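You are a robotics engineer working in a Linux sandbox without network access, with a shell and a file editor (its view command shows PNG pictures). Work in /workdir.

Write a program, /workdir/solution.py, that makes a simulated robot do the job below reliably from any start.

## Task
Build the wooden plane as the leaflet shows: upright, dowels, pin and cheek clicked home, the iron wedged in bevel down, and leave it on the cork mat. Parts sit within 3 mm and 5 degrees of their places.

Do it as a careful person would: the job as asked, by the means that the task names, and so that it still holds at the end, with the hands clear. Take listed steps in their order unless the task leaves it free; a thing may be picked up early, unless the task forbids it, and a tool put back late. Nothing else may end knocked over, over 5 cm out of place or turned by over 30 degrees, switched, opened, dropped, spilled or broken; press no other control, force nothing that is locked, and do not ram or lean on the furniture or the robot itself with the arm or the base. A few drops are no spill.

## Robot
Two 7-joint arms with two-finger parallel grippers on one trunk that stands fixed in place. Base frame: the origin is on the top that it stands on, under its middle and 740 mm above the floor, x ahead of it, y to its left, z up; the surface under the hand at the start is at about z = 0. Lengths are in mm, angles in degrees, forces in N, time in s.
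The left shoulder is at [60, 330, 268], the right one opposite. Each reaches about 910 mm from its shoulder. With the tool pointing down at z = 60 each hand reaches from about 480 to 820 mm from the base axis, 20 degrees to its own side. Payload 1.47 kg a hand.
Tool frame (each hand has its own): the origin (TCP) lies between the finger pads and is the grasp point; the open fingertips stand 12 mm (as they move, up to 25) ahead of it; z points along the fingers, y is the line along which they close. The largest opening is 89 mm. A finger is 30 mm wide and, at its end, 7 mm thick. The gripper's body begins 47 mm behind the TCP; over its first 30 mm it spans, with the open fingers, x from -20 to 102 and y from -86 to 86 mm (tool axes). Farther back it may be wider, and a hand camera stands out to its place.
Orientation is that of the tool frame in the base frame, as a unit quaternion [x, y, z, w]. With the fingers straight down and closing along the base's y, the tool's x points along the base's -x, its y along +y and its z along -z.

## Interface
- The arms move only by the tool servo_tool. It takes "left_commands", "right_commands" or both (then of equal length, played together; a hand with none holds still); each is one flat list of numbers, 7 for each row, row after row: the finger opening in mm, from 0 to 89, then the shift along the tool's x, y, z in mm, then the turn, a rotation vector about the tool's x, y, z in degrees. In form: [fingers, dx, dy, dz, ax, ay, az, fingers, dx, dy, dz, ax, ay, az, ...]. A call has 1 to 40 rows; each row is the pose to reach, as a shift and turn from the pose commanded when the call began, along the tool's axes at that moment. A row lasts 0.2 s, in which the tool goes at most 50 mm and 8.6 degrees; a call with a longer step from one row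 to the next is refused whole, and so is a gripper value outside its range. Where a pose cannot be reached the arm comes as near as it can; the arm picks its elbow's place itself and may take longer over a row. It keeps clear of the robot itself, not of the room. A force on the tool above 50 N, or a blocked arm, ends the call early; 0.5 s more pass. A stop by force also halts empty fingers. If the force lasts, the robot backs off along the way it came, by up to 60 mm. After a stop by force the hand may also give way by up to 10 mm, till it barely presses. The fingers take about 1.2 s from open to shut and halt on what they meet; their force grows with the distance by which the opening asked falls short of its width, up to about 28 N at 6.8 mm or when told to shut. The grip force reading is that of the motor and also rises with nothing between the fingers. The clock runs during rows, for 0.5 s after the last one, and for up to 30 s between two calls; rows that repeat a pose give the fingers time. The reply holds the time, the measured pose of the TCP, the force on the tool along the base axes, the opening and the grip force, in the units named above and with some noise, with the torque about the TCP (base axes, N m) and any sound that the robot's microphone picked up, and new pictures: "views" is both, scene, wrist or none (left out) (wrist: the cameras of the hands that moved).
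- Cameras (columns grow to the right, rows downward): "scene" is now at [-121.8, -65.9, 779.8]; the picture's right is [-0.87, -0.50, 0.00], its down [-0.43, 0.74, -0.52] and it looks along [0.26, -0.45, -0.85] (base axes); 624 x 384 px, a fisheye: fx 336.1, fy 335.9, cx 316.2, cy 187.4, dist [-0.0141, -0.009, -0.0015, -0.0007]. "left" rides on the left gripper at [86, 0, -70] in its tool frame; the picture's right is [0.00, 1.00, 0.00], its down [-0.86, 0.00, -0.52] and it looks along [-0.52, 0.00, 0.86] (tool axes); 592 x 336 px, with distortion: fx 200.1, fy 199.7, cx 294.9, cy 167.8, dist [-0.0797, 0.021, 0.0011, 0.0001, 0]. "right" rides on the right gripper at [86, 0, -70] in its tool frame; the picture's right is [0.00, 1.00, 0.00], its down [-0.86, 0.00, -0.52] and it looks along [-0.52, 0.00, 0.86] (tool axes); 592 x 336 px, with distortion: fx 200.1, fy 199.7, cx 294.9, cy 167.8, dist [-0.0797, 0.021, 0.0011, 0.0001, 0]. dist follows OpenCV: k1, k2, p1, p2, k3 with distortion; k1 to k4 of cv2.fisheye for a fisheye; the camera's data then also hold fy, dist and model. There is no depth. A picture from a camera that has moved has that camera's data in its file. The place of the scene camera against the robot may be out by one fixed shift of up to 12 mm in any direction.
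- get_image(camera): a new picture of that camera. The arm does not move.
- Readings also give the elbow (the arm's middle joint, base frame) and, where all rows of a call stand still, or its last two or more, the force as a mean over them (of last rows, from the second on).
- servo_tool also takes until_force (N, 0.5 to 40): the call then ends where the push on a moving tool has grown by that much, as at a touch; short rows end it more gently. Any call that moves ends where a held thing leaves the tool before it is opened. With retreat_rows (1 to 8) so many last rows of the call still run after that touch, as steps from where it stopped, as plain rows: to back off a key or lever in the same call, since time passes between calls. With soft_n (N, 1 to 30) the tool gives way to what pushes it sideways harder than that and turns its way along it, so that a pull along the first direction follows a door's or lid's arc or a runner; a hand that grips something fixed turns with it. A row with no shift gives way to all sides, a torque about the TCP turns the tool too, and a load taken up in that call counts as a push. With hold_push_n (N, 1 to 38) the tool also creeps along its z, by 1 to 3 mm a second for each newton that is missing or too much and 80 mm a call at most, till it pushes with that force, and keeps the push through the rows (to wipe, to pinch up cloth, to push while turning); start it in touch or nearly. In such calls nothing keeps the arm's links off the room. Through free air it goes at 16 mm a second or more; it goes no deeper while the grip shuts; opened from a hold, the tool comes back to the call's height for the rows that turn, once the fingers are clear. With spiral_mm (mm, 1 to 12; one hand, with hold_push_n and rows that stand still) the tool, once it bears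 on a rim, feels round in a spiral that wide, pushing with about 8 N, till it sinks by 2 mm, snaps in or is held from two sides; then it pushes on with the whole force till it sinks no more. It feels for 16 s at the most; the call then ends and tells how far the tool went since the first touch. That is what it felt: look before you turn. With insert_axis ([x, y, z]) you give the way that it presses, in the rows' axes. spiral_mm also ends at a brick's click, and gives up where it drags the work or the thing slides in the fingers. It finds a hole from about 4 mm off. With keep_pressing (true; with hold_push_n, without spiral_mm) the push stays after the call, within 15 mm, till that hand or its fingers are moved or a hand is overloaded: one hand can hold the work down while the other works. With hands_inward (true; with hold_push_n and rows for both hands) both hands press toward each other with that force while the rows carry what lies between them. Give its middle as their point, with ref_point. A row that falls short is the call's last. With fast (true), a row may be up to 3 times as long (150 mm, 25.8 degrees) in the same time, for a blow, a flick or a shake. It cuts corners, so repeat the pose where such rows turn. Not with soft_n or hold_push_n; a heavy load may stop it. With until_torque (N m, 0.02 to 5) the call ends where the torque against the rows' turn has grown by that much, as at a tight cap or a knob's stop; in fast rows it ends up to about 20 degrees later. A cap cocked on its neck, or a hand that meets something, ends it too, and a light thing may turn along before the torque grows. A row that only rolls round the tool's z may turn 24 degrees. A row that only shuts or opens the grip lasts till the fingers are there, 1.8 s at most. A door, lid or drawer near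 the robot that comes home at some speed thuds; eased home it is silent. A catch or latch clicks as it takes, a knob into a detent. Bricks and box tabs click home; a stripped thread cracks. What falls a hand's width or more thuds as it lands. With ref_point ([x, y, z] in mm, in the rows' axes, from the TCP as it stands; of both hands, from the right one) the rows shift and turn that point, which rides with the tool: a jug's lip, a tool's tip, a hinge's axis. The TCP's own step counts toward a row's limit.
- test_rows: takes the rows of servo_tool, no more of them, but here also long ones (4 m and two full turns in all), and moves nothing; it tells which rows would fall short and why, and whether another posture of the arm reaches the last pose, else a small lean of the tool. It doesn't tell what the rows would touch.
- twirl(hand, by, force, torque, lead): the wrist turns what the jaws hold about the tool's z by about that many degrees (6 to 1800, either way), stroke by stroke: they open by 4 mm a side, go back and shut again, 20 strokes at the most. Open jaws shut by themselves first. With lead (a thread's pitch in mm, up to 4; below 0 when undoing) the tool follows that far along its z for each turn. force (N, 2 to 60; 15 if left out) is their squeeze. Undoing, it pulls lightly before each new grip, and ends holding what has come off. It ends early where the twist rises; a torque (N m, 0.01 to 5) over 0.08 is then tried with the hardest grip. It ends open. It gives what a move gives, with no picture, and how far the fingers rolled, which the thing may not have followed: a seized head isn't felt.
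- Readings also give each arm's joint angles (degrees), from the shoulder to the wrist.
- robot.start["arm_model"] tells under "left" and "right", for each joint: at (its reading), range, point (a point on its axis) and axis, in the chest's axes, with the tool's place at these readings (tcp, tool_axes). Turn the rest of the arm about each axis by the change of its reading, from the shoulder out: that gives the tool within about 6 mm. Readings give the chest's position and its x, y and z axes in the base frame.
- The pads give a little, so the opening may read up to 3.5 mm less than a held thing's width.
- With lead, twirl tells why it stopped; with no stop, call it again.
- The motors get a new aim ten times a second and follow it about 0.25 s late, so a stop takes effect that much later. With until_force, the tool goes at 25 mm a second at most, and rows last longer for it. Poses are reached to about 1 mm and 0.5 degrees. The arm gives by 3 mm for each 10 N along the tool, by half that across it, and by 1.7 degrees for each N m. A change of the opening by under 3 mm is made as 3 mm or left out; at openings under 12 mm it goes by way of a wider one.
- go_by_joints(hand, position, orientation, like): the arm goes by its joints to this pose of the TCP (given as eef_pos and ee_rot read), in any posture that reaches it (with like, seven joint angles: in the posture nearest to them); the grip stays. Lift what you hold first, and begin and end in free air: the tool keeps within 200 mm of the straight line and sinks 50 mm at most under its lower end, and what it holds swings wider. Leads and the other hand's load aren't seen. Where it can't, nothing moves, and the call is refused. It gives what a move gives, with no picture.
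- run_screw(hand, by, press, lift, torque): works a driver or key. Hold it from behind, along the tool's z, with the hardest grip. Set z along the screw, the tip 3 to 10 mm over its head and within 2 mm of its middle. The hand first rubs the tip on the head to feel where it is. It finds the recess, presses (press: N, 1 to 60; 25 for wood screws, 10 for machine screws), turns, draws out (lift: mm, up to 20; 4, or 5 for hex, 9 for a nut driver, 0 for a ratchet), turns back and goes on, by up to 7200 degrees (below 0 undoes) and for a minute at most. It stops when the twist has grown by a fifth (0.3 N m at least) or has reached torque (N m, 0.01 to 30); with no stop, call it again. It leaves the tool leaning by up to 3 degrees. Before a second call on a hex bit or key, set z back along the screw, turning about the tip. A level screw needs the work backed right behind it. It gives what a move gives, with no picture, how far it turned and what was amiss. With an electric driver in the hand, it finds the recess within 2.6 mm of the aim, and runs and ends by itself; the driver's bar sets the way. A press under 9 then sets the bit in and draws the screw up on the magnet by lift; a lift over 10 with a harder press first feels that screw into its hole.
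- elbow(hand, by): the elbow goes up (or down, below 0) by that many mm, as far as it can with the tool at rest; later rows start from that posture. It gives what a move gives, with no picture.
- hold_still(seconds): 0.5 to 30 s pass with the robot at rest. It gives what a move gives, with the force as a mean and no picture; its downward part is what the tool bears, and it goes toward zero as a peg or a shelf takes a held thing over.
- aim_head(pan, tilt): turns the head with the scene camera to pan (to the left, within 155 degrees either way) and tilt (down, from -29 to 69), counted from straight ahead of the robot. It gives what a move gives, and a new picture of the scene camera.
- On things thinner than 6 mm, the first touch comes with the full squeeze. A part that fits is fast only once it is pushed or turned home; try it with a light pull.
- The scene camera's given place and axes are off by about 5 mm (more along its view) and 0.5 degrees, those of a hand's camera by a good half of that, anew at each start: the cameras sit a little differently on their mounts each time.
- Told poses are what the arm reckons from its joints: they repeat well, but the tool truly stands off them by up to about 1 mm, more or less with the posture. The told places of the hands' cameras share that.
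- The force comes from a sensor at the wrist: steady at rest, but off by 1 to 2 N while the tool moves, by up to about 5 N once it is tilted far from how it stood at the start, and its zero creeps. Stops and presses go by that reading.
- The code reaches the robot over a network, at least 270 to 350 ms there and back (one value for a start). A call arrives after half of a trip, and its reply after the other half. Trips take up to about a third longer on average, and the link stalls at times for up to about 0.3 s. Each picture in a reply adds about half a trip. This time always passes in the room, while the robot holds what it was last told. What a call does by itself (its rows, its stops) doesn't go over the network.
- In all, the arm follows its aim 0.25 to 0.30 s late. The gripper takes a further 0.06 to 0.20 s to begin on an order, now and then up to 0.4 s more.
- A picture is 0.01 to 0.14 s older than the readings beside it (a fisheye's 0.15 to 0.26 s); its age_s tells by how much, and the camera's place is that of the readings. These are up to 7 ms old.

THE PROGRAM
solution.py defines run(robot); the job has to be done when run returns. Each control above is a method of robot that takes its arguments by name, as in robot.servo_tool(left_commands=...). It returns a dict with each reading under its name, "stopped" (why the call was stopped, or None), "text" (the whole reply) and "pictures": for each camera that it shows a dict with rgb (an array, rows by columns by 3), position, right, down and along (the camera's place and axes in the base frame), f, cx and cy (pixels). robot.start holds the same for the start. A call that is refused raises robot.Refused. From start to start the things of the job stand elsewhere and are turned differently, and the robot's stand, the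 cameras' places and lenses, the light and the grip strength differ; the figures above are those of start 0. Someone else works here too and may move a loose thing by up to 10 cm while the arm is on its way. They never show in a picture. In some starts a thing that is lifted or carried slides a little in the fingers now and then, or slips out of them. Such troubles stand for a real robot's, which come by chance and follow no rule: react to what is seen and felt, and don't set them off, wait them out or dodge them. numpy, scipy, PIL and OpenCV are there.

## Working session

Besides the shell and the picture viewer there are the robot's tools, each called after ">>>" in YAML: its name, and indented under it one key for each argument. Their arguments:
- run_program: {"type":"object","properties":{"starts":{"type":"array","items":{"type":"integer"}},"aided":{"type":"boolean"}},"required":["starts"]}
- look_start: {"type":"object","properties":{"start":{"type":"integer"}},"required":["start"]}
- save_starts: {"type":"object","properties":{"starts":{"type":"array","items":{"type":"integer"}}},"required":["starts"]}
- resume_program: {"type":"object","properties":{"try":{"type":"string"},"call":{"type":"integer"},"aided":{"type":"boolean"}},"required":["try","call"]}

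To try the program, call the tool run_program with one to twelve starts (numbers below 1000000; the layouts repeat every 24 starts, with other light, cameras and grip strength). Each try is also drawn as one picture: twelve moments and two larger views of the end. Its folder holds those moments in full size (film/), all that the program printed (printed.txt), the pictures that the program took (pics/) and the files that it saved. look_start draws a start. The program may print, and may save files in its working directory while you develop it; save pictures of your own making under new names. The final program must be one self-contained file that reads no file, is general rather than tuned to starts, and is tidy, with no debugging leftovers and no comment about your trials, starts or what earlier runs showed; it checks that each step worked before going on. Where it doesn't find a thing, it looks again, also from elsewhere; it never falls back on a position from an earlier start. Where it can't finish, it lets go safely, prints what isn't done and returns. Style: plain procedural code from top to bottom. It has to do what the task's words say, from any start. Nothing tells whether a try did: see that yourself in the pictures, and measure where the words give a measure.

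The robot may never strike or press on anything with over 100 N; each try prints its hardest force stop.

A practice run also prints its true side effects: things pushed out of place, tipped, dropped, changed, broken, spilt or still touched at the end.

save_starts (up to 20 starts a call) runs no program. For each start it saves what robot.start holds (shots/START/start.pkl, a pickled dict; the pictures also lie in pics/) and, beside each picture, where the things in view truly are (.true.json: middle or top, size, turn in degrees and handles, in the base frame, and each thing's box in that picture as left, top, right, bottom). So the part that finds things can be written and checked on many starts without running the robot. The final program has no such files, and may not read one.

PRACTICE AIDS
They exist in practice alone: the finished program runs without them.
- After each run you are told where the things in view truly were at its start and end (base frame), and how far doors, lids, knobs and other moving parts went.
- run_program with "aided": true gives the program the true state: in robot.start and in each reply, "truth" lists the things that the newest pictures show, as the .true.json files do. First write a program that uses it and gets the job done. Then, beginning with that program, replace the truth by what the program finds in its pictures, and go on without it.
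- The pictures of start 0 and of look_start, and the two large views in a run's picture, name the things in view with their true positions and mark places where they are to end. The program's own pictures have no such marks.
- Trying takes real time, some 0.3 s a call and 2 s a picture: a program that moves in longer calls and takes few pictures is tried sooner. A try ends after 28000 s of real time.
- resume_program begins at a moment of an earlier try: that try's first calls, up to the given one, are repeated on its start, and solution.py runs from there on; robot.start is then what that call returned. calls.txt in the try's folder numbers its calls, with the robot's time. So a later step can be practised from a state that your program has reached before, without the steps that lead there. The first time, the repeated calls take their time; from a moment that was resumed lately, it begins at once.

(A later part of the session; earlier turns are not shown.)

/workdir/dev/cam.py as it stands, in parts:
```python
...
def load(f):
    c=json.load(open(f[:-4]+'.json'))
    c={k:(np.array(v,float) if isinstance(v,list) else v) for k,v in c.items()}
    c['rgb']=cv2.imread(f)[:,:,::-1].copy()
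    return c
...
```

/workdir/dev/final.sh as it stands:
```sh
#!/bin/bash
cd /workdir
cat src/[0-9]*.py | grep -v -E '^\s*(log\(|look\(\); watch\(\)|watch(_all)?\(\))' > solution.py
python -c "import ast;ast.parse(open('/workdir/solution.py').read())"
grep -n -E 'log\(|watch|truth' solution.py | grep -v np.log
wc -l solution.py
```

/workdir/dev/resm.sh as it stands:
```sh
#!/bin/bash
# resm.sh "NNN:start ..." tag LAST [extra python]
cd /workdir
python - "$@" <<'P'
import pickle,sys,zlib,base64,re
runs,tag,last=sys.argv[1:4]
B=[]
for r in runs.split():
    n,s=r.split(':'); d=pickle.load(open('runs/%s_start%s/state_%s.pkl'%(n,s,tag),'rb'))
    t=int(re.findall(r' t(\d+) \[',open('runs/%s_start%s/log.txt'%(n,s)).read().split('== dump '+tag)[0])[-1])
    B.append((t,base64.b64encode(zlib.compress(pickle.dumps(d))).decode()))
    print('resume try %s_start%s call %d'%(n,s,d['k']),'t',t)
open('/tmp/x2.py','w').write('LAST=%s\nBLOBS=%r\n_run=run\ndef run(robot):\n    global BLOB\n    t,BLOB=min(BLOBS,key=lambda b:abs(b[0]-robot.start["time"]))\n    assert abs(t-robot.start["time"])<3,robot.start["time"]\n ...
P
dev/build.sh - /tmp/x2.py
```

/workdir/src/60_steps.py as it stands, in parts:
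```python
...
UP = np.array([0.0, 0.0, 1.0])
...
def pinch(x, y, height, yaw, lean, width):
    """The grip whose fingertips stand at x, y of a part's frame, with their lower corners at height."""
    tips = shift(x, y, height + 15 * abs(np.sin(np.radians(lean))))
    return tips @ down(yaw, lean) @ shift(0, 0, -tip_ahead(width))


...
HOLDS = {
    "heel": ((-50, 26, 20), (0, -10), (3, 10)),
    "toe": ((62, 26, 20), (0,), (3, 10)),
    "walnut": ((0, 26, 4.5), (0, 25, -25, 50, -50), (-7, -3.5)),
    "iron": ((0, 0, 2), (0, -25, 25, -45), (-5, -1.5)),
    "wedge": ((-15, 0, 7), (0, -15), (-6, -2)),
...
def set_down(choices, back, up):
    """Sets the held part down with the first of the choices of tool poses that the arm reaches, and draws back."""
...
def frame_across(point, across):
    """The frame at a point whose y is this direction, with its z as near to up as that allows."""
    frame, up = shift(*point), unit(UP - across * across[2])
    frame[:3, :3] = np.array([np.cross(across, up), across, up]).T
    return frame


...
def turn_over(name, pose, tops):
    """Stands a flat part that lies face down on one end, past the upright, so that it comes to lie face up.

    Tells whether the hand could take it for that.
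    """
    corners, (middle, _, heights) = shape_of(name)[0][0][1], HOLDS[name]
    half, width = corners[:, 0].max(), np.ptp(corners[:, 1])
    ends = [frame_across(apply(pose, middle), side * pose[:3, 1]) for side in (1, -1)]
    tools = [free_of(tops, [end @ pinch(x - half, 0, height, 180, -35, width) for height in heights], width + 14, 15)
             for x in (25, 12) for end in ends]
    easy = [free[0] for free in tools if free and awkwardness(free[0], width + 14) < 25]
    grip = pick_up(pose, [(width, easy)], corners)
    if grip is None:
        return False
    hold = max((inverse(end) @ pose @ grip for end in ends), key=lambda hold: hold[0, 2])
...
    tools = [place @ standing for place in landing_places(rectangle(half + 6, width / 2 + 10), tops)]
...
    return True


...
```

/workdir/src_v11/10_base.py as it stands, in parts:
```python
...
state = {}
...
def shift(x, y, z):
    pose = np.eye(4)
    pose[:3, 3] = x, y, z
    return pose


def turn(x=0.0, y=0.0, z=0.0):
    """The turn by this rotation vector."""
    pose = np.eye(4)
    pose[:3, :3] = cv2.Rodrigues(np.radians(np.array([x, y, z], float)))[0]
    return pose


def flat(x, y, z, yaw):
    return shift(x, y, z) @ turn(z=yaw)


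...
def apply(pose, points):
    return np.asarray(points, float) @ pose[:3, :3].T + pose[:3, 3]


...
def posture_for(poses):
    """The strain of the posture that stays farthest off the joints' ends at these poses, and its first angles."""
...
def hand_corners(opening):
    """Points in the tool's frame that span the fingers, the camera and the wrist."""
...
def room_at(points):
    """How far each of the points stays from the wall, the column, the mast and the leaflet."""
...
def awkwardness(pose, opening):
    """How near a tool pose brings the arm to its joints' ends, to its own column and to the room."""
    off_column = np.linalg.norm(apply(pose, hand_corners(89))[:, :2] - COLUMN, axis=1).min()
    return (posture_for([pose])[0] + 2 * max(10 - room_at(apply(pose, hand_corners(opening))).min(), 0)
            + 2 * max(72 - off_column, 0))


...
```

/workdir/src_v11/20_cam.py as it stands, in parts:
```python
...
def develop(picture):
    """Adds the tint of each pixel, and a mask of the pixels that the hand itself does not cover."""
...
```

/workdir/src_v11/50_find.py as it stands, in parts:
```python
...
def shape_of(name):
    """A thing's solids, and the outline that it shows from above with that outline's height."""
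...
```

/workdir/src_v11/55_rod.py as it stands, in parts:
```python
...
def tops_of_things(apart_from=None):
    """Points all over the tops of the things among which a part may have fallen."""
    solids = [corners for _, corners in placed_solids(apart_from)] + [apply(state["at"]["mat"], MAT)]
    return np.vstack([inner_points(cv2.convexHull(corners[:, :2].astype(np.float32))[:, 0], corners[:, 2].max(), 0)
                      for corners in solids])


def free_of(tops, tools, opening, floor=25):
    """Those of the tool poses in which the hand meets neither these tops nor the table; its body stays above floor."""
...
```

```bash
cd /workdir && for r in 096_start18; do echo $r; grep -E '====|tumbled|ALL|DROP|feel<set_down<|pick_up<|costs' runs/$r/log.txt | sed -E 's/ALL.*(walnut plane cheek[^|]*).*/ALL \1/' | cut -c1-140 | head -80; done
```

```text
096_start18
==== STEP 9 put on the walnut cheek
   costs [  2.56   4.37   2.49   6.63  88.54 101.4  146.82]
   costs []
   costs []
==== FLIP False
   costs [  2.86   3.47   5.96   6.53  15.16  15.62   8.75   6.79   5.06  11.32  56.2    6.54    inf   7.12   4.23  11.38   4.83   7.67   5.
348 move<pick_up<retrieve  t717 [119.4, -552.6, 106.9] F [1.0, 0.1, -1.3] w 51.9 q -28 -59 -53 169 -48 66 56  
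   costs []
   costs [ 0.03  0.36 15.55  3.94  3.04  1.89]
353 feel<set_down<retrieve {'until_force': 3} t730 [153.6, -83.0, 22.6] F [0.6, 0.2, -0.1] w 51.9 q 85 -10 -19 170 -10 20 16 TOUCH 
   costs [  2.56   4.37   2.49   6.63  88.54 101.4  146.82]
   costs []
   costs []
==== FLIP False
   costs [ 0.03  3.52  0.63  4.15  2.36  3.55  5.62  6.2   5.45 13.32  6.22  7.8   7.7  13.59 31.46  8.7   4.81  8.19  5.41  8.83  6.02 10.2
374 move<pick_up<retrieve  t779 [155.9, -81.4, 107.9] F [0.6, 0.5, -1.3] w 51.9 q 78 -31 -11 166 -8 44 15  
   costs []
   costs [ 0.03  0.36 15.35  3.84  3.04  1.89]
379 feel<set_down<retrieve {'until_force': 3} t787 [154.1, -82.2, 22.7] F [0.9, 0.6, -0.5] w 51.9 q 79 -10 -12 170 -6 19 13 TOUCH 
   costs [  2.56   4.37   2.49   6.63  88.54 101.4  146.82]
   costs []
   costs []
==== FLIP False
   costs [ 3.22  0.33  3.85  2.37  3.53  5.59  6.17  5.15 13.03  5.93  7.88  7.47 12.93 34.41  8.12  4.51  7.89  5.11  8.54  5.72 10.01  6.3
400 move<pick_up<retrieve  t836 [167.1, -61.4, 108.0] F [0.8, 0.7, -1.3] w 51.9 q 76 -24 -8 162 -5 42 12  
   costs []
   costs [ 0.03  0.36 39.02  3.4   3.4   1.87  2.22  2.13  7.69]
405 feel<set_down<retrieve {'until_force': 3} t844 [166.6, -60.2, 22.7] F [0.9, 0.6, 0.0] w 51.9 q 76 -5 -8 165 -2 20 10 TOUCH 
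   costs [  2.56   4.37   2.49   6.63  88.54 101.4  146.82]
   costs []
   costs []
==== FLIP False
   costs [ 3.22  3.55  1.84  3.02  5.08  5.66  4.85 12.66  5.6   7.25  6.96 12.82 32.01  7.95  4.21  7.59  4.81  8.21  5.42  9.49  6.02 34.6
426 move<pick_up<retrieve  t893 [142.4, -102.9, 108.1] F [0.8, 0.6, -1.1] w 51.9 q 70 -37 -1 170 0 47 10  
   costs []
   costs [1.14 1.23 0.76 4.14 3.06 1.9  6.99 8.42 5.35]
431 feel<set_down<retrieve {'until_force': 3} t903 [165.2, -103.4, 22.8] F [0.6, 0.3, -0.1] w 51.9 q 79 -13 -18 172 -12 20 -46 TOUCH 
   costs [  2.56   4.37   2.49   6.63  88.54 101.4  146.82]
   costs []
   costs []
==== FLIP False
   costs [11.94  0.69  1.    1.07  1.57  4.45  2.21  4.27  4.73  3.03  3.46 11.19  4.5   5.74  4.66 10.22  5.25 33.16  5.61 23.74  6.21 25.6
453 move<pick_up<retrieve  t958 [154.2, -81.9, 107.8] F [0.8, 0.6, -1.1] w 51.9 q 38 -35 34 165 26 48 109  
   costs []
   costs [ 3.17  2.14  0.99  0.93  1.26 16.01]
458 feel<set_down<retrieve {'until_force': 3} t970 [153.2, -83.3, 22.6] F [0.8, 0.2, 0.2] w 51.9 q 66 -10 3 170 1 19 8 TOUCH 
==== SETBACK the fallen part does not come to lie face up
   ALL walnut plane cheek [154.0, -82.0, 5.0] yaw -120 tilt 180 z [0.0, 9.0] 
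   costs [  2.56   4.37   2.49   6.63  88.54 101.4  146.82]
   costs []
   costs []
==== FLIP False
   costs [ 3.22  2.21  3.86  4.86  4.88 11.93  4.85 11.92  6.19  6.96  6.2   7.58 29.52  6.99  4.21  8.14  4.82  8.21  5.41 31.59  6.02  9.5
483 move<pick_up<retrieve  t1026 [143.0, -101.7, 108.1] F [0.9, 0.9, -1.1] w 51.9 q 106 -46 -42 168 -36 55 -142  
   costs []
   costs [ 0.03  0.36 35.93  2.87  3.02  1.88  2.69  2.13  7.37]
488 feel<set_down<retrieve {'until_force': 3} t1039 [165.1, -62.6, 22.8] F [0.8, 0.5, 0.1] w 51.9 q 78 -6 -11 166 -2 20 9 TOUCH 
   costs [  2.56   4.37   2.49   6.63  88.54 101.4  146.82]
   costs []
   costs []
==== FLIP False
   costs [ 3.22  3.56  4.44  5.02  4.25 12.17  5.04  6.66  6.64 12.44 30.15  7.56  3.61  6.99  4.21  7.65  4.82  9.17  5.42 32.82 56.31  9.5
509 move<pick_up<retrieve  t1088 [155.1, -81.2, 108.5] F [1.0, 1.2, -1.2] w 51.9 q 110 -40 -46 164 -35 52 -143  
   costs []
   costs [ 3.22  2.14  0.99  0.93  1.26 15.07]
514 feel<set_down<retrieve {'until_force': 3} t1101 [152.7, -84.5, 22.9] F [1.2, 1.0, -0.2] w 51.9 q 70 -10 -1 170 0 19 9 TOUCH 
   costs [  2.56   4.37   2.49   6.63  88.54 101.4  146.82]
   costs []
   costs []
==== FLIP False
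   costs [ 3.25  4.44  4.46 11.51  4.25 11.13  5.89  6.65  5.62  6.85 30.79  6.39  3.61  7.82  4.22  7.63  4.81 32.86  5.42  8.93 56.88  9.5
535 move<pick_up<retrieve  t1150 [168.2, -59.6, 107.7] F [1.1, 1.0, -1.2] w 51.9 q 111 -32 -46 160 -31 48 -147  
   costs []
   costs [1.81 1.85 0.77 4.15 3.06 1.9  7.44 9.06 5.41]
540 feel<set_down<retrieve {'until_force': 3} t1163 [166.8, -106.7, 22.7] F [0.6, 1.2, -0.3] w 51.9 q 76 -14 -15 173 -10 20 -49 TOUCH 
   costs [  2.56   4.37   2.49   6.63  88.54 101.4  146.82]
   costs []
   costs []
==== FLIP False
   costs [14.48  0.7   0.77  1.27  4.02  1.91  3.9   4.36  2.73  3.16 13.39  4.16  5.36  4.36  9.82  4.95 32.65  5.31 23.27  5.91 27.94  7.8
```

```bash
cd /workdir && cat > /tmp/t2.py <<'E'
exec(open('/workdir/dev/off.py').read())
log=lambda *a:None
d=pickle.load(open('runs/096_start18/state_set09_1.pkl','rb')); state.update(d)
state['survey']=[develop({**p,'rgb':p['rgb'].astype(np.float32)}) for p in state['survey']]
state['held']=None
tops=tops_of_things('walnut')
corners,(middle,_,heights)=shape_of('walnut')[0][0][1],HOLDS['walnut']
for x0,y0,yaw in ((154,-82,60),(165,-104,120),(119,-553,-94),(63,-612,-72),(197,-397,-87),(173,-117,-32)):
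  pose=flat(x0,y0,4.5,yaw)@turn(x=180)@shift(0,-26,-4.5)
  ends = [frame_across(apply(pose, middle), side * pose[:3, 1]) for side in (1, -1)]
  for x in (25,12,45):
    for end in ends:
        t=end @ pinch(x - 95, 0, -3.5, 180, -35, 52)
        s,q=posture_for([t])
        print(x0,y0,x,t[:3,3].round(),'free',len(free_of(tops,[t],66,15)),'awk %.0f'%awkwardness(t,66),'room %.0f'%room_at(apply(t,hand_corners(66))).min(),'strain %.0f'%s,None if q is None else q.round())
E
python /tmp/t2.py
```

```text
154 -82 25 [195. -11.  27.] free 0 awk 3 room 60 strain 3 [   2.   57.   70.  118.  -41.   85. -140.]
154 -82 25 [ 113. -153.   27.] free 1 awk 296 room -26 strain 120 [  49.  -39.  -70.  197. -168.   10.   90.]
154 -82 12 [202.   1.  27.] free 0 awk 3 room 67 strain 3 [   4.   59.   70.  115.  -42.   87. -140.]
154 -82 12 [ 106. -165.   27.] free 1 awk 282 room -19 strain 132 [  35.  -51.  -35.  199. -161.   -4.  107.]
154 -82 45 [185. -28.  27.] free 0 awk 3 room 50 strain 3 [   0.   54.   70.  123.  -40.   82. -140.]
154 -82 45 [ 123. -136.   27.] free 1 awk 409 room -35 strain 195 [ 92. -58.  35. 211.  -1.   1.  59.]
165 -104 25 [124. -33.  27.] free 1 awk 40 room -9 strain 2 [125.  18. -35. 137.  -8.  58. 155.]
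165 -104 25 [ 206. -175.   27.] free 0 awk 1 room 84 strain 1 [  21.  -14.    0.  174.   58.   42. -151.]
165 -104 12 [117. -21.  27.] free 1 awk 62 room -20 strain 2 [126.  20. -35. 135.  -7.  59. 154.]
165 -104 12 [ 213. -187.   27.] free 0 awk 0 room 84 strain 0 [  17.  -13.    0.  174.   55.   43. -152.]
165 -104 45 [134. -50.  27.] free 1 awk 5 room 8 strain 2 [123.  16. -35. 141. -11.  57. 156.]
165 -104 45 [ 196. -158.   27.] free 0 awk 1 room 86 strain 1 [  27.  -14.    0.  175.   63.   40. -149.]
119 -553 25 [ 113. -635.   27.] free 1 awk 248 room -113 strain 3 [-152.   50.   70.  128.  -36.   77. -138.]
119 -553 25 [ 125. -471.   27.] free 1 awk inf room -3 strain inf None
119 -553 12 [ 112. -648.   27.] free 1 awk 274 room -125 strain 3 [-151.   53.   70.  125.  -38.   79. -137.]
119 -553 12 [ 126. -458.   27.] free 1 awk inf room -2 strain inf None
119 -553 45 [ 115. -615.   27.] free 1 awk 208 room -93 strain 3 [-153.   46.   70.  133.  -33.   73. -140.]
119 -553 45 [ 123. -491.   27.] free 1 awk 187 room -1 strain 108 [-102.  -73.   70.  195.  -84.  -38.  144.]
63 -612 25 [  88. -690.   27.] free 1 awk 339 room -158 strain 3 [-20.  60. -70. 116.  41.  85. 136.]
63 -612 25 [  38. -534.   27.] free 1 awk 125 room 7 strain 80 [-111.  -39.   35.  192.  123.   28. -122.]
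63 -612 12 [  93. -703.   27.] free 1 awk 364 room -170 strain 3 [-22.  61. -70. 112.  41.  87. 136.]
63 -612 12 [  33. -521.   27.] free 1 awk 162 room 11 strain 130 [ -78.  -53.  -35.  200.   67.   -8. -105.]
63 -612 45 [  82. -671.   27.] free 1 awk 301 room -139 strain 3 [-18.  56. -70. 120.  39.  82. 136.]
63 -612 45 [  44. -553.   27.] free 1 awk 66 room 7 strain 21 [ -94.  -24.    0.  182.  132.   17. -151.]
197 -397 25 [ 201. -479.   27.] free 1 awk 7 room 43 strain 7 [ -61.    2.    0.  156.   18.   56. -168.]
197 -397 25 [ 193. -315.   27.] free 0 awk 50 room 17 strain 8 [ 44. -21.   0. 180. -34.  51. 159.]
197 -397 12 [ 202. -492.   27.] free 1 awk 5 room 30 strain 5 [-134.   11.   70.  154.    5.   55. -158.]
197 -397 12 [ 192. -302.   27.] free 0 awk 36 room 22 strain 7 [ 20. -23.  35. 179. -14.  47. 149.]
197 -397 45 [ 200. -459.   27.] free 1 awk 7 room 63 strain 7 [ -59.   -1.    0.  159.   19.   55. -168.]
197 -397 45 [ 194. -335.   27.] free 0 awk 69 room 13 strain 18 [ 66. -28. -35. 181. -53.  61. 167.]
173 -117 25 [ 243. -161.   27.] free 0 awk 1 room 48 strain 1 [  23.    2.    0.  157.   37.   50. -157.]
173 -117 25 [103. -73.  27.] free 1 awk 64 room -21 strain 2 [134.   6. -35. 153. -30.  51. 155.]
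173 -117 12 [ 254. -168.   27.] free 0 awk 2 room 37 strain 2 [  20.    3.    0.  155.   36.   51. -158.]
173 -117 12 [ 92. -66.  27.] free 1 awk 64 room -21 strain 2 [136.   7. -35. 151. -27.  51. 155.]
173 -117 45 [ 226. -150.   27.] free 0 awk 1 room 64 strain 1 [  26.   -0.    0.  159.   40.   49. -156.]
173 -117 45 [120. -84.  27.] free 1 awk 43 room -10 strain 2 [ 96.   3.   0. 155. -36.  51. 158.]
```

```bash
cd /workdir && python - <<'E'
f='src/60_steps.py'; s=open(f).read()
s=s.replace('''    tools = [free_of(tops, [end @ pinch(x - half, 0, height, 180, -35, width) for height in heights], width + 14, 15)
             for x in (25, 12) for end in ends]
''','''    tools = [free_of(tops, [end @ pinch(x, 0, height, 180, -35, width) for height in heights], width + 14, 15)
             for x in np.arange(half - 99, 10 - half, -13) for end in ends]
''')
s=s.replace('''    set_down([free_of(tops, tools, width + 16)], 55, 0)''','''    tools = [tool for tool in tools if room_at(apply(tool, hand_corners(width + 16) - 55 * UP)).min() > 10]
    set_down([free_of(tops, tools, width + 16)], 55, 0)''')
open(f,'w').write(s)
E
sed -n '/^def turn_over/,/^def seen_at/p' src/60_steps.py; dev/resm.sh "055:153 053:18 052:10" set09_1 9 'FIRST_TRY=1; TRIES=2
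_restore=restore
def restore(robot,blob):
    _restore(robot,blob); state["step"]-=1
_to=turn_over
def turn_over(name,pose,tops):
    ok=_to(name,pose,tops); log("==== FLIP",ok)
    if ok: look(); watch_all()
    return ok'
```

```text
def turn_over(name, pose, tops):
    """Stands a flat part that lies face down on one end, past the upright, so that it comes to lie face up.

    Tells whether the hand could take it for that.
    """
    corners, (middle, _, heights) = shape_of(name)[0][0][1], HOLDS[name]
    half, width = corners[:, 0].max(), np.ptp(corners[:, 1])
    ends = [frame_across(apply(pose, middle), side * pose[:3, 1]) for side in (1, -1)]
    tools = [free_of(tops, [end @ pinch(x, 0, height, 180, -35, width) for height in heights], width + 14, 15)
             for x in np.arange(half - 99, 10 - half, -13) for end in ends]
    easy = [free[0] for free in tools if free and awkwardness(free[0], width + 14) < 25]
    grip = pick_up(pose, [(width, easy)], corners)
    if grip is None:
        return False
    hold = max((inverse(end) @ pose @ grip for end in ends), key=lambda hold: hold[0, 2])
    standing = shift(half, 0, 0) @ turn(y=78) @ shift(-half, 0, middle[2]) @ turn(x=180) @ hold
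    tools = [place @ standing for place in landing_places(rectangle(half + 6, width / 2 + 10), tops)]
    tools = [tool for tool in tools if room_at(apply(tool, hand_corners(width + 16) - 55 * UP)).min() > 10]
    set_down([free_of(tops, tools, width + 16)], 55, 0)
    return True


def seen_at(name, place, grips):
resume try 055_start153 call 278 t 604
resume try 053_start18 call 328 t 673
resume try 052_start10 call 736 t 1662
```

>>> resume_program:
  try: "053_start18"
  call: 328
  aided: true

```text
start 18: the program ran to its end; ended at 894 s after 101 calls; force stops 0; side effects: none; picture: runs/097_start18/film.png
truly, at the start (base frame, mm): cork mat top [165.0, -330.0, 4.0], turned -90.0 degrees; cherry plane cheek middle [217.0, -320.0, 9.0], turned -86.0 degrees; heel block middle [145.0, -77.0, 20.0], turned -97.0 degrees; toe block middle [4.0, -153.0, 20.0], turned -106.0 degrees; thick plane iron middle [266.0, -576.0, 18.0], turned -67.0 degrees; plane wedge middle [202.0, -604.0, 21.0], turned -67.0 degrees; plane dowel middle [238.0, -40.0, 36.0], turned -83.0 degrees; plane dowel middle [242.0, -74.0, 36.0], turned -83.0 degrees; plane dowel middle [250.0, -141.0, 36.0], turned -83.0 degrees; plane dowel middle [255.0, -175.0, 36.0], turned -83.0 degrees; brass cross pin middle [246.0, -107.0, 36.0], turned -83.0 degrees; walnut plane cheek middle [64.0, -616.0, 5.0], turned -72.0 degrees; wooden plane leaflet middle [476.0, -197.0, 133.0], turned -87.0 degrees; dowel block middle [246.0, -107.0, 12.0], turned -83.0 degrees; raised panel middle [225.0, 108.0, 9.0], turned -90.0 degrees; ribbed rest middle [234.0, -590.0, 8.0], turned -67.0 degrees
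truly, at the end (base frame, mm): cork mat top [165.0, -330.0, 4.0], turned -90.0 degrees; cherry plane cheek middle [265.0, -330.0, 9.0], turned -89.0 degrees; heel block middle [264.0, -292.0, 33.0], turned -89.0 degrees; toe block middle [266.0, -392.0, 33.0], turned -89.0 degrees; thick plane iron middle [266.0, -576.0, 18.0], turned -67.0 degrees; plane wedge middle [197.0, -605.0, 21.0], turned -71.0 degrees; plane dowel middle [261.0, -258.0, 35.0], turned -89.0 degrees; plane dowel middle [254.0, -304.0, 35.0], turned -89.0 degrees; plane dowel middle [253.0, -384.0, 35.0], turned -89.0 degrees; plane dowel middle [270.0, -406.0, 35.0], turned 91.0 degrees; brass cross pin middle [274.0, -337.0, 35.0], turned -89.0 degrees; walnut plane cheek middle [265.0, -330.0, 58.0], turned -89.0 degrees; wooden plane leaflet middle [476.0, -197.0, 133.0], turned -87.0 degrees; dowel block middle [247.0, -107.0, 12.0], turned -83.0 degrees; ribbed rest middle [234.0, -590.0, 8.0], turned -67.0 degrees; panelled door leaflet middle [479.0, 420.0, 133.0], turned -90.0 degrees
```

>>> resume_program:
  try: "055_start153"
  call: 278
  aided: true

```text
start 153: the program ran to its end; ended at 714 s after 49 calls; force stops 0; side effects: none; picture: runs/098_start153/film.png
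truly, at the start (base frame, mm): cork mat top [165.0, -330.0, 4.0], turned -90.0 degrees; cherry plane cheek middle [168.0, -338.0, 9.0], turned -98.0 degrees; heel block middle [171.0, -124.0, 20.0], turned -88.0 degrees; toe block middle [45.0, -143.0, 20.0], turned -98.0 degrees; thick plane iron middle [234.0, -553.0, 18.0], turned -94.0 degrees; plane wedge middle [164.0, -548.0, 21.0], turned -94.0 degrees; plane dowel middle [303.0, -40.0, 36.0], turned -105.0 degrees; plane dowel middle [294.0, -73.0, 36.0], turned -105.0 degrees; plane dowel middle [277.0, -139.0, 36.0], turned -105.0 degrees; plane dowel middle [268.0, -172.0, 36.0], turned -105.0 degrees; brass cross pin middle [285.0, -106.0, 36.0], turned -105.0 degrees; walnut plane cheek middle [24.0, -581.0, 5.0], turned -75.0 degrees; ribbed rest middle [199.0, -550.0, 8.0], turned -94.0 degrees; dowel block middle [285.0, -106.0, 12.0], turned -105.0 degrees; wooden plane leaflet middle [464.0, -370.0, 133.0], turned -96.0 degrees; raised panel middle [225.0, 108.0, 9.0], turned -90.0 degrees
truly, at the end (base frame, mm): cork mat top [165.0, -330.0, 4.0], turned -90.0 degrees; cherry plane cheek middle [258.0, -332.0, 9.0], turned -90.0 degrees; heel block middle [258.0, -295.0, 33.0], turned -91.0 degrees; toe block middle [258.0, -394.0, 33.0], turned -90.0 degrees; plane dowel middle [256.0, -260.0, 35.0], turned -68.0 degrees; plane dowel middle [248.0, -306.0, 35.0], turned -90.0 degrees; plane dowel middle [246.0, -386.0, 35.0], turned -90.0 degrees; plane dowel middle [262.0, -408.0, 35.0], turned 114.0 degrees; brass cross pin middle [267.0, -339.0, 35.0], turned -90.0 degrees; walnut plane cheek middle [172.0, -324.0, 9.0], turned -97.0 degrees; ribbed rest middle [199.0, -550.0, 8.0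], turned -94.0 degrees; wooden plane leaflet middle [464.0, -370.0, 133.0], turned -96.0 degrees; dowel block middle [284.0, -106.0, 12.0], turned -105.0 degrees; panelled door leaflet middle [479.0, 420.0, 133.0], turned -90.0 degrees; raised panel middle [225.0, 200.0, 9.0], turned -90.0 degrees; raised panel middle [225.0, 108.0, 9.0], turned -90.0 degrees
```

```bash
cd /workdir && for r in 097_start18 098_start153; do echo $r; grep -E '====|tumbled|ALL|DROP|feel<set_down<|pick_up|costs|grasp' runs/$r/log.txt | sed -E 's/ALL.*(walnut plane cheek[^|]*).*/ALL \1/' | cut -c1-180 | head -40; done
```

```text
097_start18
==== STEP 9 put on the walnut cheek
   costs [  2.56   4.37   2.49   6.63  88.54 101.4  146.82]
   costs []
   costs []
==== FLIP False
   costs [  2.86   3.47   5.96   6.53  15.13  15.59   8.76   6.78   5.06  11.32  56.15   6.54    inf   7.12   4.23  11.39   4.83   7.67   5.43  58.82   6.03    inf 109.7   53.79 20
343 travel<hover_over<pick_up  t706 [120.0, -552.2, 103.1] F [0.9, 0.2, -0.5] w 66.0 q -28 -59 -54 169 -49 66 56  
345 move<grasp<pick_up  t707 [119.8, -551.9, 74.0] F [0.8, 0.1, -0.5] w 66.0 q -26 -54 -60 171 -55 59 58  
346 feel<grasp<pick_up {'until_force': 8} t712 [119.4, -552.0, 19.8] F [0.3, 1.7, 3.9] w 66.3 q -18 -39 -77 171 -68 42 63  
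347 set_fingers<grasp<pick_up  t714 [119.7, -553.3, 22.6] F [0.0, 3.3, 14.0] w 51.9 q -18 -40 -76 171 -67 43 63  
348 move<pick_up<retrieve  t717 [119.6, -553.0, 107.1] F [0.9, 0.2, -1.2] w 51.9 q -28 -59 -53 169 -48 66 56  
   costs []
   costs [ 0.03  0.36 15.55  3.89  3.04  1.89]
353 feel<set_down<retrieve {'until_force': 3} t730 [154.1, -82.4, 22.9] F [1.0, 0.2, -0.3] w 51.9 q 86 -10 -20 170 -9 20 15 TOUCH 
   costs [  2.56   4.37   2.49   6.63  88.54 101.4  146.82]
   costs [3.23 3.52]
369 travel<hover_over<pick_up  t767 [163.7, -67.8, 108.8] F [1.2, -0.1, -0.1] w 65.7 q 164 -38 -93 132 -25 84 -146  
371 move<grasp<pick_up  t768 [164.1, -68.1, 79.4] F [1.3, 0.1, 0.0] w 65.7 q 168 -40 -99 133 -28 80 -145  
372 feel<grasp<pick_up {'until_force': 8} t773 [163.3, -67.8, 24.9] F [0.7, -0.6, 3.6] w 65.7 q 174 -47 -108 133 -37 75 -141  
373 set_fingers<grasp<pick_up  t776 [164.3, -66.2, 27.0] F [2.6, 0.5, 9.8] w 51.9 q 174 -47 -108 133 -37 76 -141  
374 move<pick_up<turn_over  t778 [164.7, -66.5, 112.3] F [1.1, 0.0, -0.7] w 51.9 q 163 -42 -92 131 -27 86 -143  
   costs [ 11.06  30.18   0.62 184.13   7.15    inf   6.33]
379 feel<set_down<turn_over {'until_force': 3} t793 [153.7, -137.4, 108.3] F [1.9, 0.5, 1.2] w 51.9 q 90 20 -13 127 -8 97 -10 TOUCH 
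==== FLIP True
   ALL walnut plane cheek [150.0, -96.0, 5.0] yaw 93 tilt 0 z [0.0, 9.0] 
   costs [  2.56   4.37   2.49   6.63  88.54 101.4  146.82]
   costs [ 9.   22.54 10.48  7.25  2.75 11.4  15.75]
   costs [0.]
   costs [ 9.07 23.28 10.54  7.24  2.75 10.76 15.11]
409 move<grasp<lower_wood  t846 [149.1, -74.7, 81.8] F [1.2, 0.8, -0.3] w 68.1 q 106 -14 -33 154 -15 53 -6  
410 feel<grasp<lower_wood {'until_force': 8} t850 [148.8, -74.6, 27.0] F [1.1, 0.6, -0.2] w 68.1 q 106 -2 -33 157 -9 39 -11  
411 set_fingers<grasp<lower_wood  t853 [148.8, -74.5, 27.2] F [1.0, 0.9, -0.2] w 51.9 q 106 -2 -33 157 -9 39 -11  
==== DONE
098_start153
==== STEP 9 put on the walnut cheek
   costs [ 5.87 16.66  5.17  0.97 24.1  37.21 86.99]
   costs [20.69  4.76 18.21  4.13  4.42  4.74  5.03  5.35]
299 travel<hover_over<pick_up  t657 [172.1, -257.4, 113.2] F [-0.6, 0.0, -0.2] w 65.6 q 29 -38 32 168 0 75 145  
301 move<grasp<pick_up  t659 [172.3, -257.4, 83.3] F [-0.5, -0.4, -0.1] w 65.6 q 27 -31 35 170 0 67 148  
302 feel<grasp<pick_up {'until_force': 8} t664 [172.7, -257.5, 28.9] F [-0.9, -1.0, 4.8] w 65.6 q 20 -15 41 171 -7 52 157  
303 set_fingers<grasp<pick_up  t666 [173.5, -255.4, 31.6] F [-1.9, 0.5, 13.7] w 52.0 q 20 -16 41 171 -6 52 157  
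304 move<pick_up<turn_over  t667 [173.1, -256.0, 79.8] F [-0.7, -0.3, 0.1] w 39.6 q 27 -31 36 170 0 66 148 stopped in row 6 : the held thing left the tool; the commanded pose is no
   DROPPED [ 173.1 -256.    79.8]
==== SETBACK the part slipped out of the fingers
   ALL walnut plane cheek [168.0, -326.0, 9.0] yaw -94 tilt 180 z [4.0, 13.0]
   costs [ 5.87 16.66  5.17  0.97 24.1  37.21 86.99]
   costs [21.67  5.8  17.83  4.12  4.44  4.73  5.05]
320 travel<hover_over<pick_up  t702 [161.4, -407.4, 113.3] F [-1.3, -0.3, -0.5] w 65.6 q 1 -97 -77 164 -44 103 -92  
322 move<grasp<pick_up  t704 [161.4, -407.5, 83.3] F [-1.6, -0.5, -0.5] w 65.6 q 0 -95 -84 166 -51 101 -94  
323 feel<grasp<pick_up {'until_force': 8} t709 [161.1, -408.2, 28.6] F [-1.2, -0.3, -0.6] w 65.6 q -2 -93 -99 166 -65 97 -98  
324 set_fingers<grasp<pick_up  t711 [161.3, -409.1, 31.1] F [-0.9, -2.3, 8.0] w 50.8 q -1 -93 -98 166 -64 98 -98  
325 move<pick_up<turn_over  t713 [161.1, -408.4, 82.2] F [-1.0, -0.4, -0.7] w 39.6 q 0 -95 -84 166 -51 101 -94 stopped in row 6 : the held thing left the tool; the commanded pose i
   DROPPED [ 161.1 -408.4   82.2]
==== SETBACK the part slipped out of the fingers
   ALL walnut plane cheek [172.0, -324.0, 9.0] yaw -97 tilt 180 z [4.0, 13.0]
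==== FAILED Traceback (most recent call last):
```

```bash
cd /workdir && sed -i 's/np.arange(half - 99, 10 - half, -13)/np.arange(half - 99, -55, -13)/' src/60_steps.py && dev/resm.sh "055:153 053:18 052:10" set09_1 9 'FIRST_TRY=1; TRIES=4
_restore=restore
def restore(robot,blob):
    _restore(robot,blob); state["step"]-=1
_to=turn_over
def turn_over(name,pose,tops):
    ok=_to(name,pose,tops); log("==== FLIP",ok)
    if ok: look(); watch_all()
    return ok'
```

```text
resume try 055_start153 call 278 t 604
resume try 053_start18 call 328 t 673
resume try 052_start10 call 736 t 1662
```

>>> resume_program:
  try: "055_start153"
  call: 278
  aided: true

```text
start 153: the program ran to its end; ended at 990 s after 180 calls; force stops 0; side effects: none; picture: runs/099_start153/film.png
truly, at the start (base frame, mm): cork mat top [165.0, -330.0, 4.0], turned -90.0 degrees; cherry plane cheek middle [168.0, -338.0, 9.0], turned -98.0 degrees; heel block middle [171.0, -124.0, 20.0], turned -88.0 degrees; toe block middle [45.0, -143.0, 20.0], turned -98.0 degrees; thick plane iron middle [234.0, -553.0, 18.0], turned -94.0 degrees; plane wedge middle [164.0, -548.0, 21.0], turned -94.0 degrees; plane dowel middle [303.0, -40.0, 36.0], turned -105.0 degrees; plane dowel middle [294.0, -73.0, 36.0], turned -105.0 degrees; plane dowel middle [277.0, -139.0, 36.0], turned -105.0 degrees; plane dowel middle [268.0, -172.0, 36.0], turned -105.0 degrees; brass cross pin middle [285.0, -106.0, 36.0], turned -105.0 degrees; walnut plane cheek middle [24.0, -581.0, 5.0], turned -75.0 degrees; ribbed rest middle [199.0, -550.0, 8.0], turned -94.0 degrees; dowel block middle [285.0, -106.0, 12.0], turned -105.0 degrees; wooden plane leaflet middle [464.0,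 -370.0, 133.0], turned -96.0 degrees; raised panel middle [225.0, 108.0, 9.0], turned -90.0 degrees
truly, at the end (base frame, mm): cork mat top [165.0, -330.0, 4.0], turned -90.0 degrees; cherry plane cheek middle [260.0, -333.0, 9.0], turned -91.0 degrees; heel block middle [261.0, -296.0, 33.0], turned -91.0 degrees; toe block middle [259.0, -395.0, 33.0], turned -91.0 degrees; thick plane iron middle [234.0, -553.0, 18.0], turned -94.0 degrees; plane wedge middle [164.0, -548.0, 21.0], turned -94.0 degrees; plane dowel middle [259.0, -261.0, 35.0], turned -69.0 degrees; plane dowel middle [250.0, -307.0, 35.0], turned -92.0 degrees; plane dowel middle [247.0, -387.0, 35.0], turned -92.0 degrees; plane dowel middle [262.0, -409.0, 35.0], turned 112.0 degrees; brass cross pin middle [268.0, -340.0, 35.0], turned -91.0 degrees; walnut plane cheek middle [260.0, -333.0, 58.0], turned -91.0 degrees; wooden plane leaflet middle [464.0, -370.0, 133.0], turned -96.0 degrees; dowel block middle [284.0, -106.0, 12.0], turned -105.0 degrees; ribbed rest middle [199.0, -550.0, 8.0], turned -94.0 degrees; panelled door leaflet middle [479.0, 420.0, 133.0], turned -90.0 degrees
```

```bash
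cd /workdir && for r in 099_start153; do echo $r; grep -E '====|tumbled|ALL|DROP|feel<set_down<|pick_up|costs|grasp' runs/$r/log.txt | sed -E 's/ALL.*(walnut plane cheek[^|]*).*/ALL \1/' | cut -c1-180 | head -40; done
```

```text
099_start153
==== STEP 9 put on the walnut cheek
   costs [ 5.87 16.66  5.17  0.97 24.1  37.21 86.99]
   costs [20.61  4.67]
   costs [20.61  4.67]
==== FLIP False
   costs [   inf    inf 110.74 104.26  30.89 100.18  93.52  20.93  89.43  83.36  29.31  27.92   6.82  28.18   9.42]
303 travel<hover_over<pick_up  t659 [171.8, -263.3, 113.2] F [-0.5, 0.0, -0.2] w 65.6 q 29 -40 32 169 0 75 143  
305 move<grasp<pick_up  t661 [171.9, -263.7, 83.3] F [-0.6, -0.3, -0.2] w 65.6 q 27 -33 35 171 0 67 146  
306 feel<grasp<pick_up {'until_force': 8} t666 [172.4, -262.9, 31.0] F [-1.5, -0.3, 1.7] w 65.6 q 19 -18 42 172 -5 52 155 TOUCH 
==== SETBACK the fingers met something on their way down
   ALL walnut plane cheek [168.0, -325.0, 9.0] yaw -94 tilt 180 z [4.0, 13.0]
   costs [ 5.87 16.66  5.17  0.97 24.1  37.21 86.99]
   costs [0.]
   costs [0.]
==== FLIP False
   costs [   inf    inf 110.86 104.96  30.85 100.29  94.23  20.91  89.51  83.99  29.48  28.24  28.18   9.12]
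330 travel<hover_over<pick_up  t721 [172.6, -258.8, 111.6] F [-0.6, -0.1, -0.4] w 65.6 q 3 -29 63 160 1 79 146  
332 move<grasp<pick_up  t723 [172.4, -258.4, 81.6] F [-1.0, -0.5, -0.2] w 65.6 q -2 -21 69 161 -1 72 152  
333 feel<grasp<pick_up {'until_force': 8} t728 [171.7, -259.1, 28.7] F [-0.6, 0.0, 1.2] w 65.6 q -35 -21 105 161 2 60 153 TOUCH 
334 set_fingers<grasp<pick_up  t730 [172.0, -257.8, 30.5] F [-2.4, 1.0, 8.9] w 52.0 q -35 -20 104 160 1 61 153  
335 move<pick_up<retrieve  t733 [171.7, -257.6, 115.5] F [-0.9, -0.4, -0.9] w 52.0 q 1 -34 66 159 5 80 142  
   costs []
   costs [ 3.58  2.37 10.46  6.92  3.06  4.73 23.7  77.57 23.8   5.61]
340 feel<set_down<retrieve {'until_force': 3} t743 [193.1, -15.0, 27.1] F [-1.0, -0.1, 0.6] w 52.0 q -59 -50 129 109 17 86 145 TOUCH 
   costs [ 5.87 16.66  5.17  0.97 24.1  37.21 86.99]
   costs [0.53 3.5  2.61 4.1  5.51 4.69 8.56 5.29]
357 travel<hover_over<pick_up  t782 [195.8, -96.8, 113.9] F [-1.1, -0.3, -0.4] w 66.0 q 83 -83 -79 180 -75 51 -8  
358 travel<hover_over<pick_up  t783 [195.9, -97.0, 113.5] F [-0.8, -0.4, -0.3] w 66.0 q 84 -83 -79 180 -75 51 -8  
362 move<grasp<pick_up  t790 [194.4, -99.8, 79.7] F [-1.1, -0.4, -0.3] w 66.0 q 113 -49 -54 173 104 -21 -143  
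363 feel<grasp<pick_up {'until_force': 8} t796 [194.6, -99.1, 25.2] F [-0.8, 0.6, 2.4] w 66.0 q 91 -13 -38 171 123 15 -160  
364 set_fingers<grasp<pick_up  t798 [194.8, -100.7, 27.3] F [-1.1, -3.7, 13.7] w 52.0 q 90 -15 -38 171 122 14 -159  
365 move<pick_up<turn_over  t801 [193.6, -100.6, 113.1] F [-0.9, -0.4, -0.8] w 52.0 q 113 -56 -51 168 118 -30 -156  
   costs [ 11.4    3.95   0.6    0.93   1.26   5.16  31.69   2.16   2.45   2.73   3.01   3.36  34.38 185.7   10.01   4.55   4.85   5.13    inf  10.12  54.92]
381 feel<set_down<turn_over {'until_force': 3} t828 [106.9, -56.0, 107.4] F [-1.5, -0.5, 0.7] w 52.0 q 145 -90 -97 136 147 -49 -75 TOUCH 
==== FLIP True
   ALL walnut plane cheek [145.0, -72.0, 5.0] yaw -28 tilt 0 z [0.0, 9.0]
   costs [ 5.87 16.66  5.17  0.97 24.1  37.21 86.99]
      tumbled walnut [147.19 -67.88   5.42] yaw -28 tilt 9 share 0.88 ERR [-0.59  0.97] -0.1
   costs [ 2.53 13.93  3.61  5.74  6.69 42.37  7.69]
402 travel<hover_over<pick_up  t878 [143.3, -74.8, 108.0] F [-0.9, -0.2, -0.2] w 66.0 q 38 -46 44 171 42 44 72  
```

```bash
cd /workdir && bash dev/final.sh && awk 'length>120' solution.py | wc -l && python -m pyflakes solution.py 2>&1 | head; grep -n -E 'open\(|pickle|import |#' solution.py; rm -rf src_v12 && cp -r src src_v12 && cp solution.py src_v12/solution_final.txt && md5sum solution.py
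```

```text
1743 solution.py
0
python3.13: No module named pyflakes
9:import itertools
11:import cv2
12:import numpy as np
13:from scipy.optimize import least_squares, minimize
14:from scipy.spatial import ConvexHull
15:from scipy.spatial.transform import Rotation
35:# ln(red / green) and ln(green / blue), counted from those of the blue table.
47:# ---------------------------------------------------------------- geometry
128:# ---------------------------------------------------------------- the arm's model
264:# ---------------------------------------------------------------- moving
366:# ---------------------------------------------------------------- the hand camera
463:# ---------------------------------------------------------------- parts with holes
556:# ---------------------------------------------------------------- things by their outlines
664:# ---------------------------------------------------------------- finding things
727:    # Edges in shade lose their tint, so that only the top face shows.
885:# ---------------------------------------------------------------- a rod that has left the fingers
1007:# ---------------------------------------------------------------- a larger part that has left the fingers
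1090:# ---------------------------------------------------------------- handling parts
1180:# ---------------------------------------------------------------- picking up what has fallen
1182:# The middle of a part's grips, other places for them along its x, and the fingertips' heights over that middle.
1377:# ---------------------------------------------------------------- the leaflet's steps
a63ee98b5733bd2a87ab9bbb99f23b6a  solution.py
```

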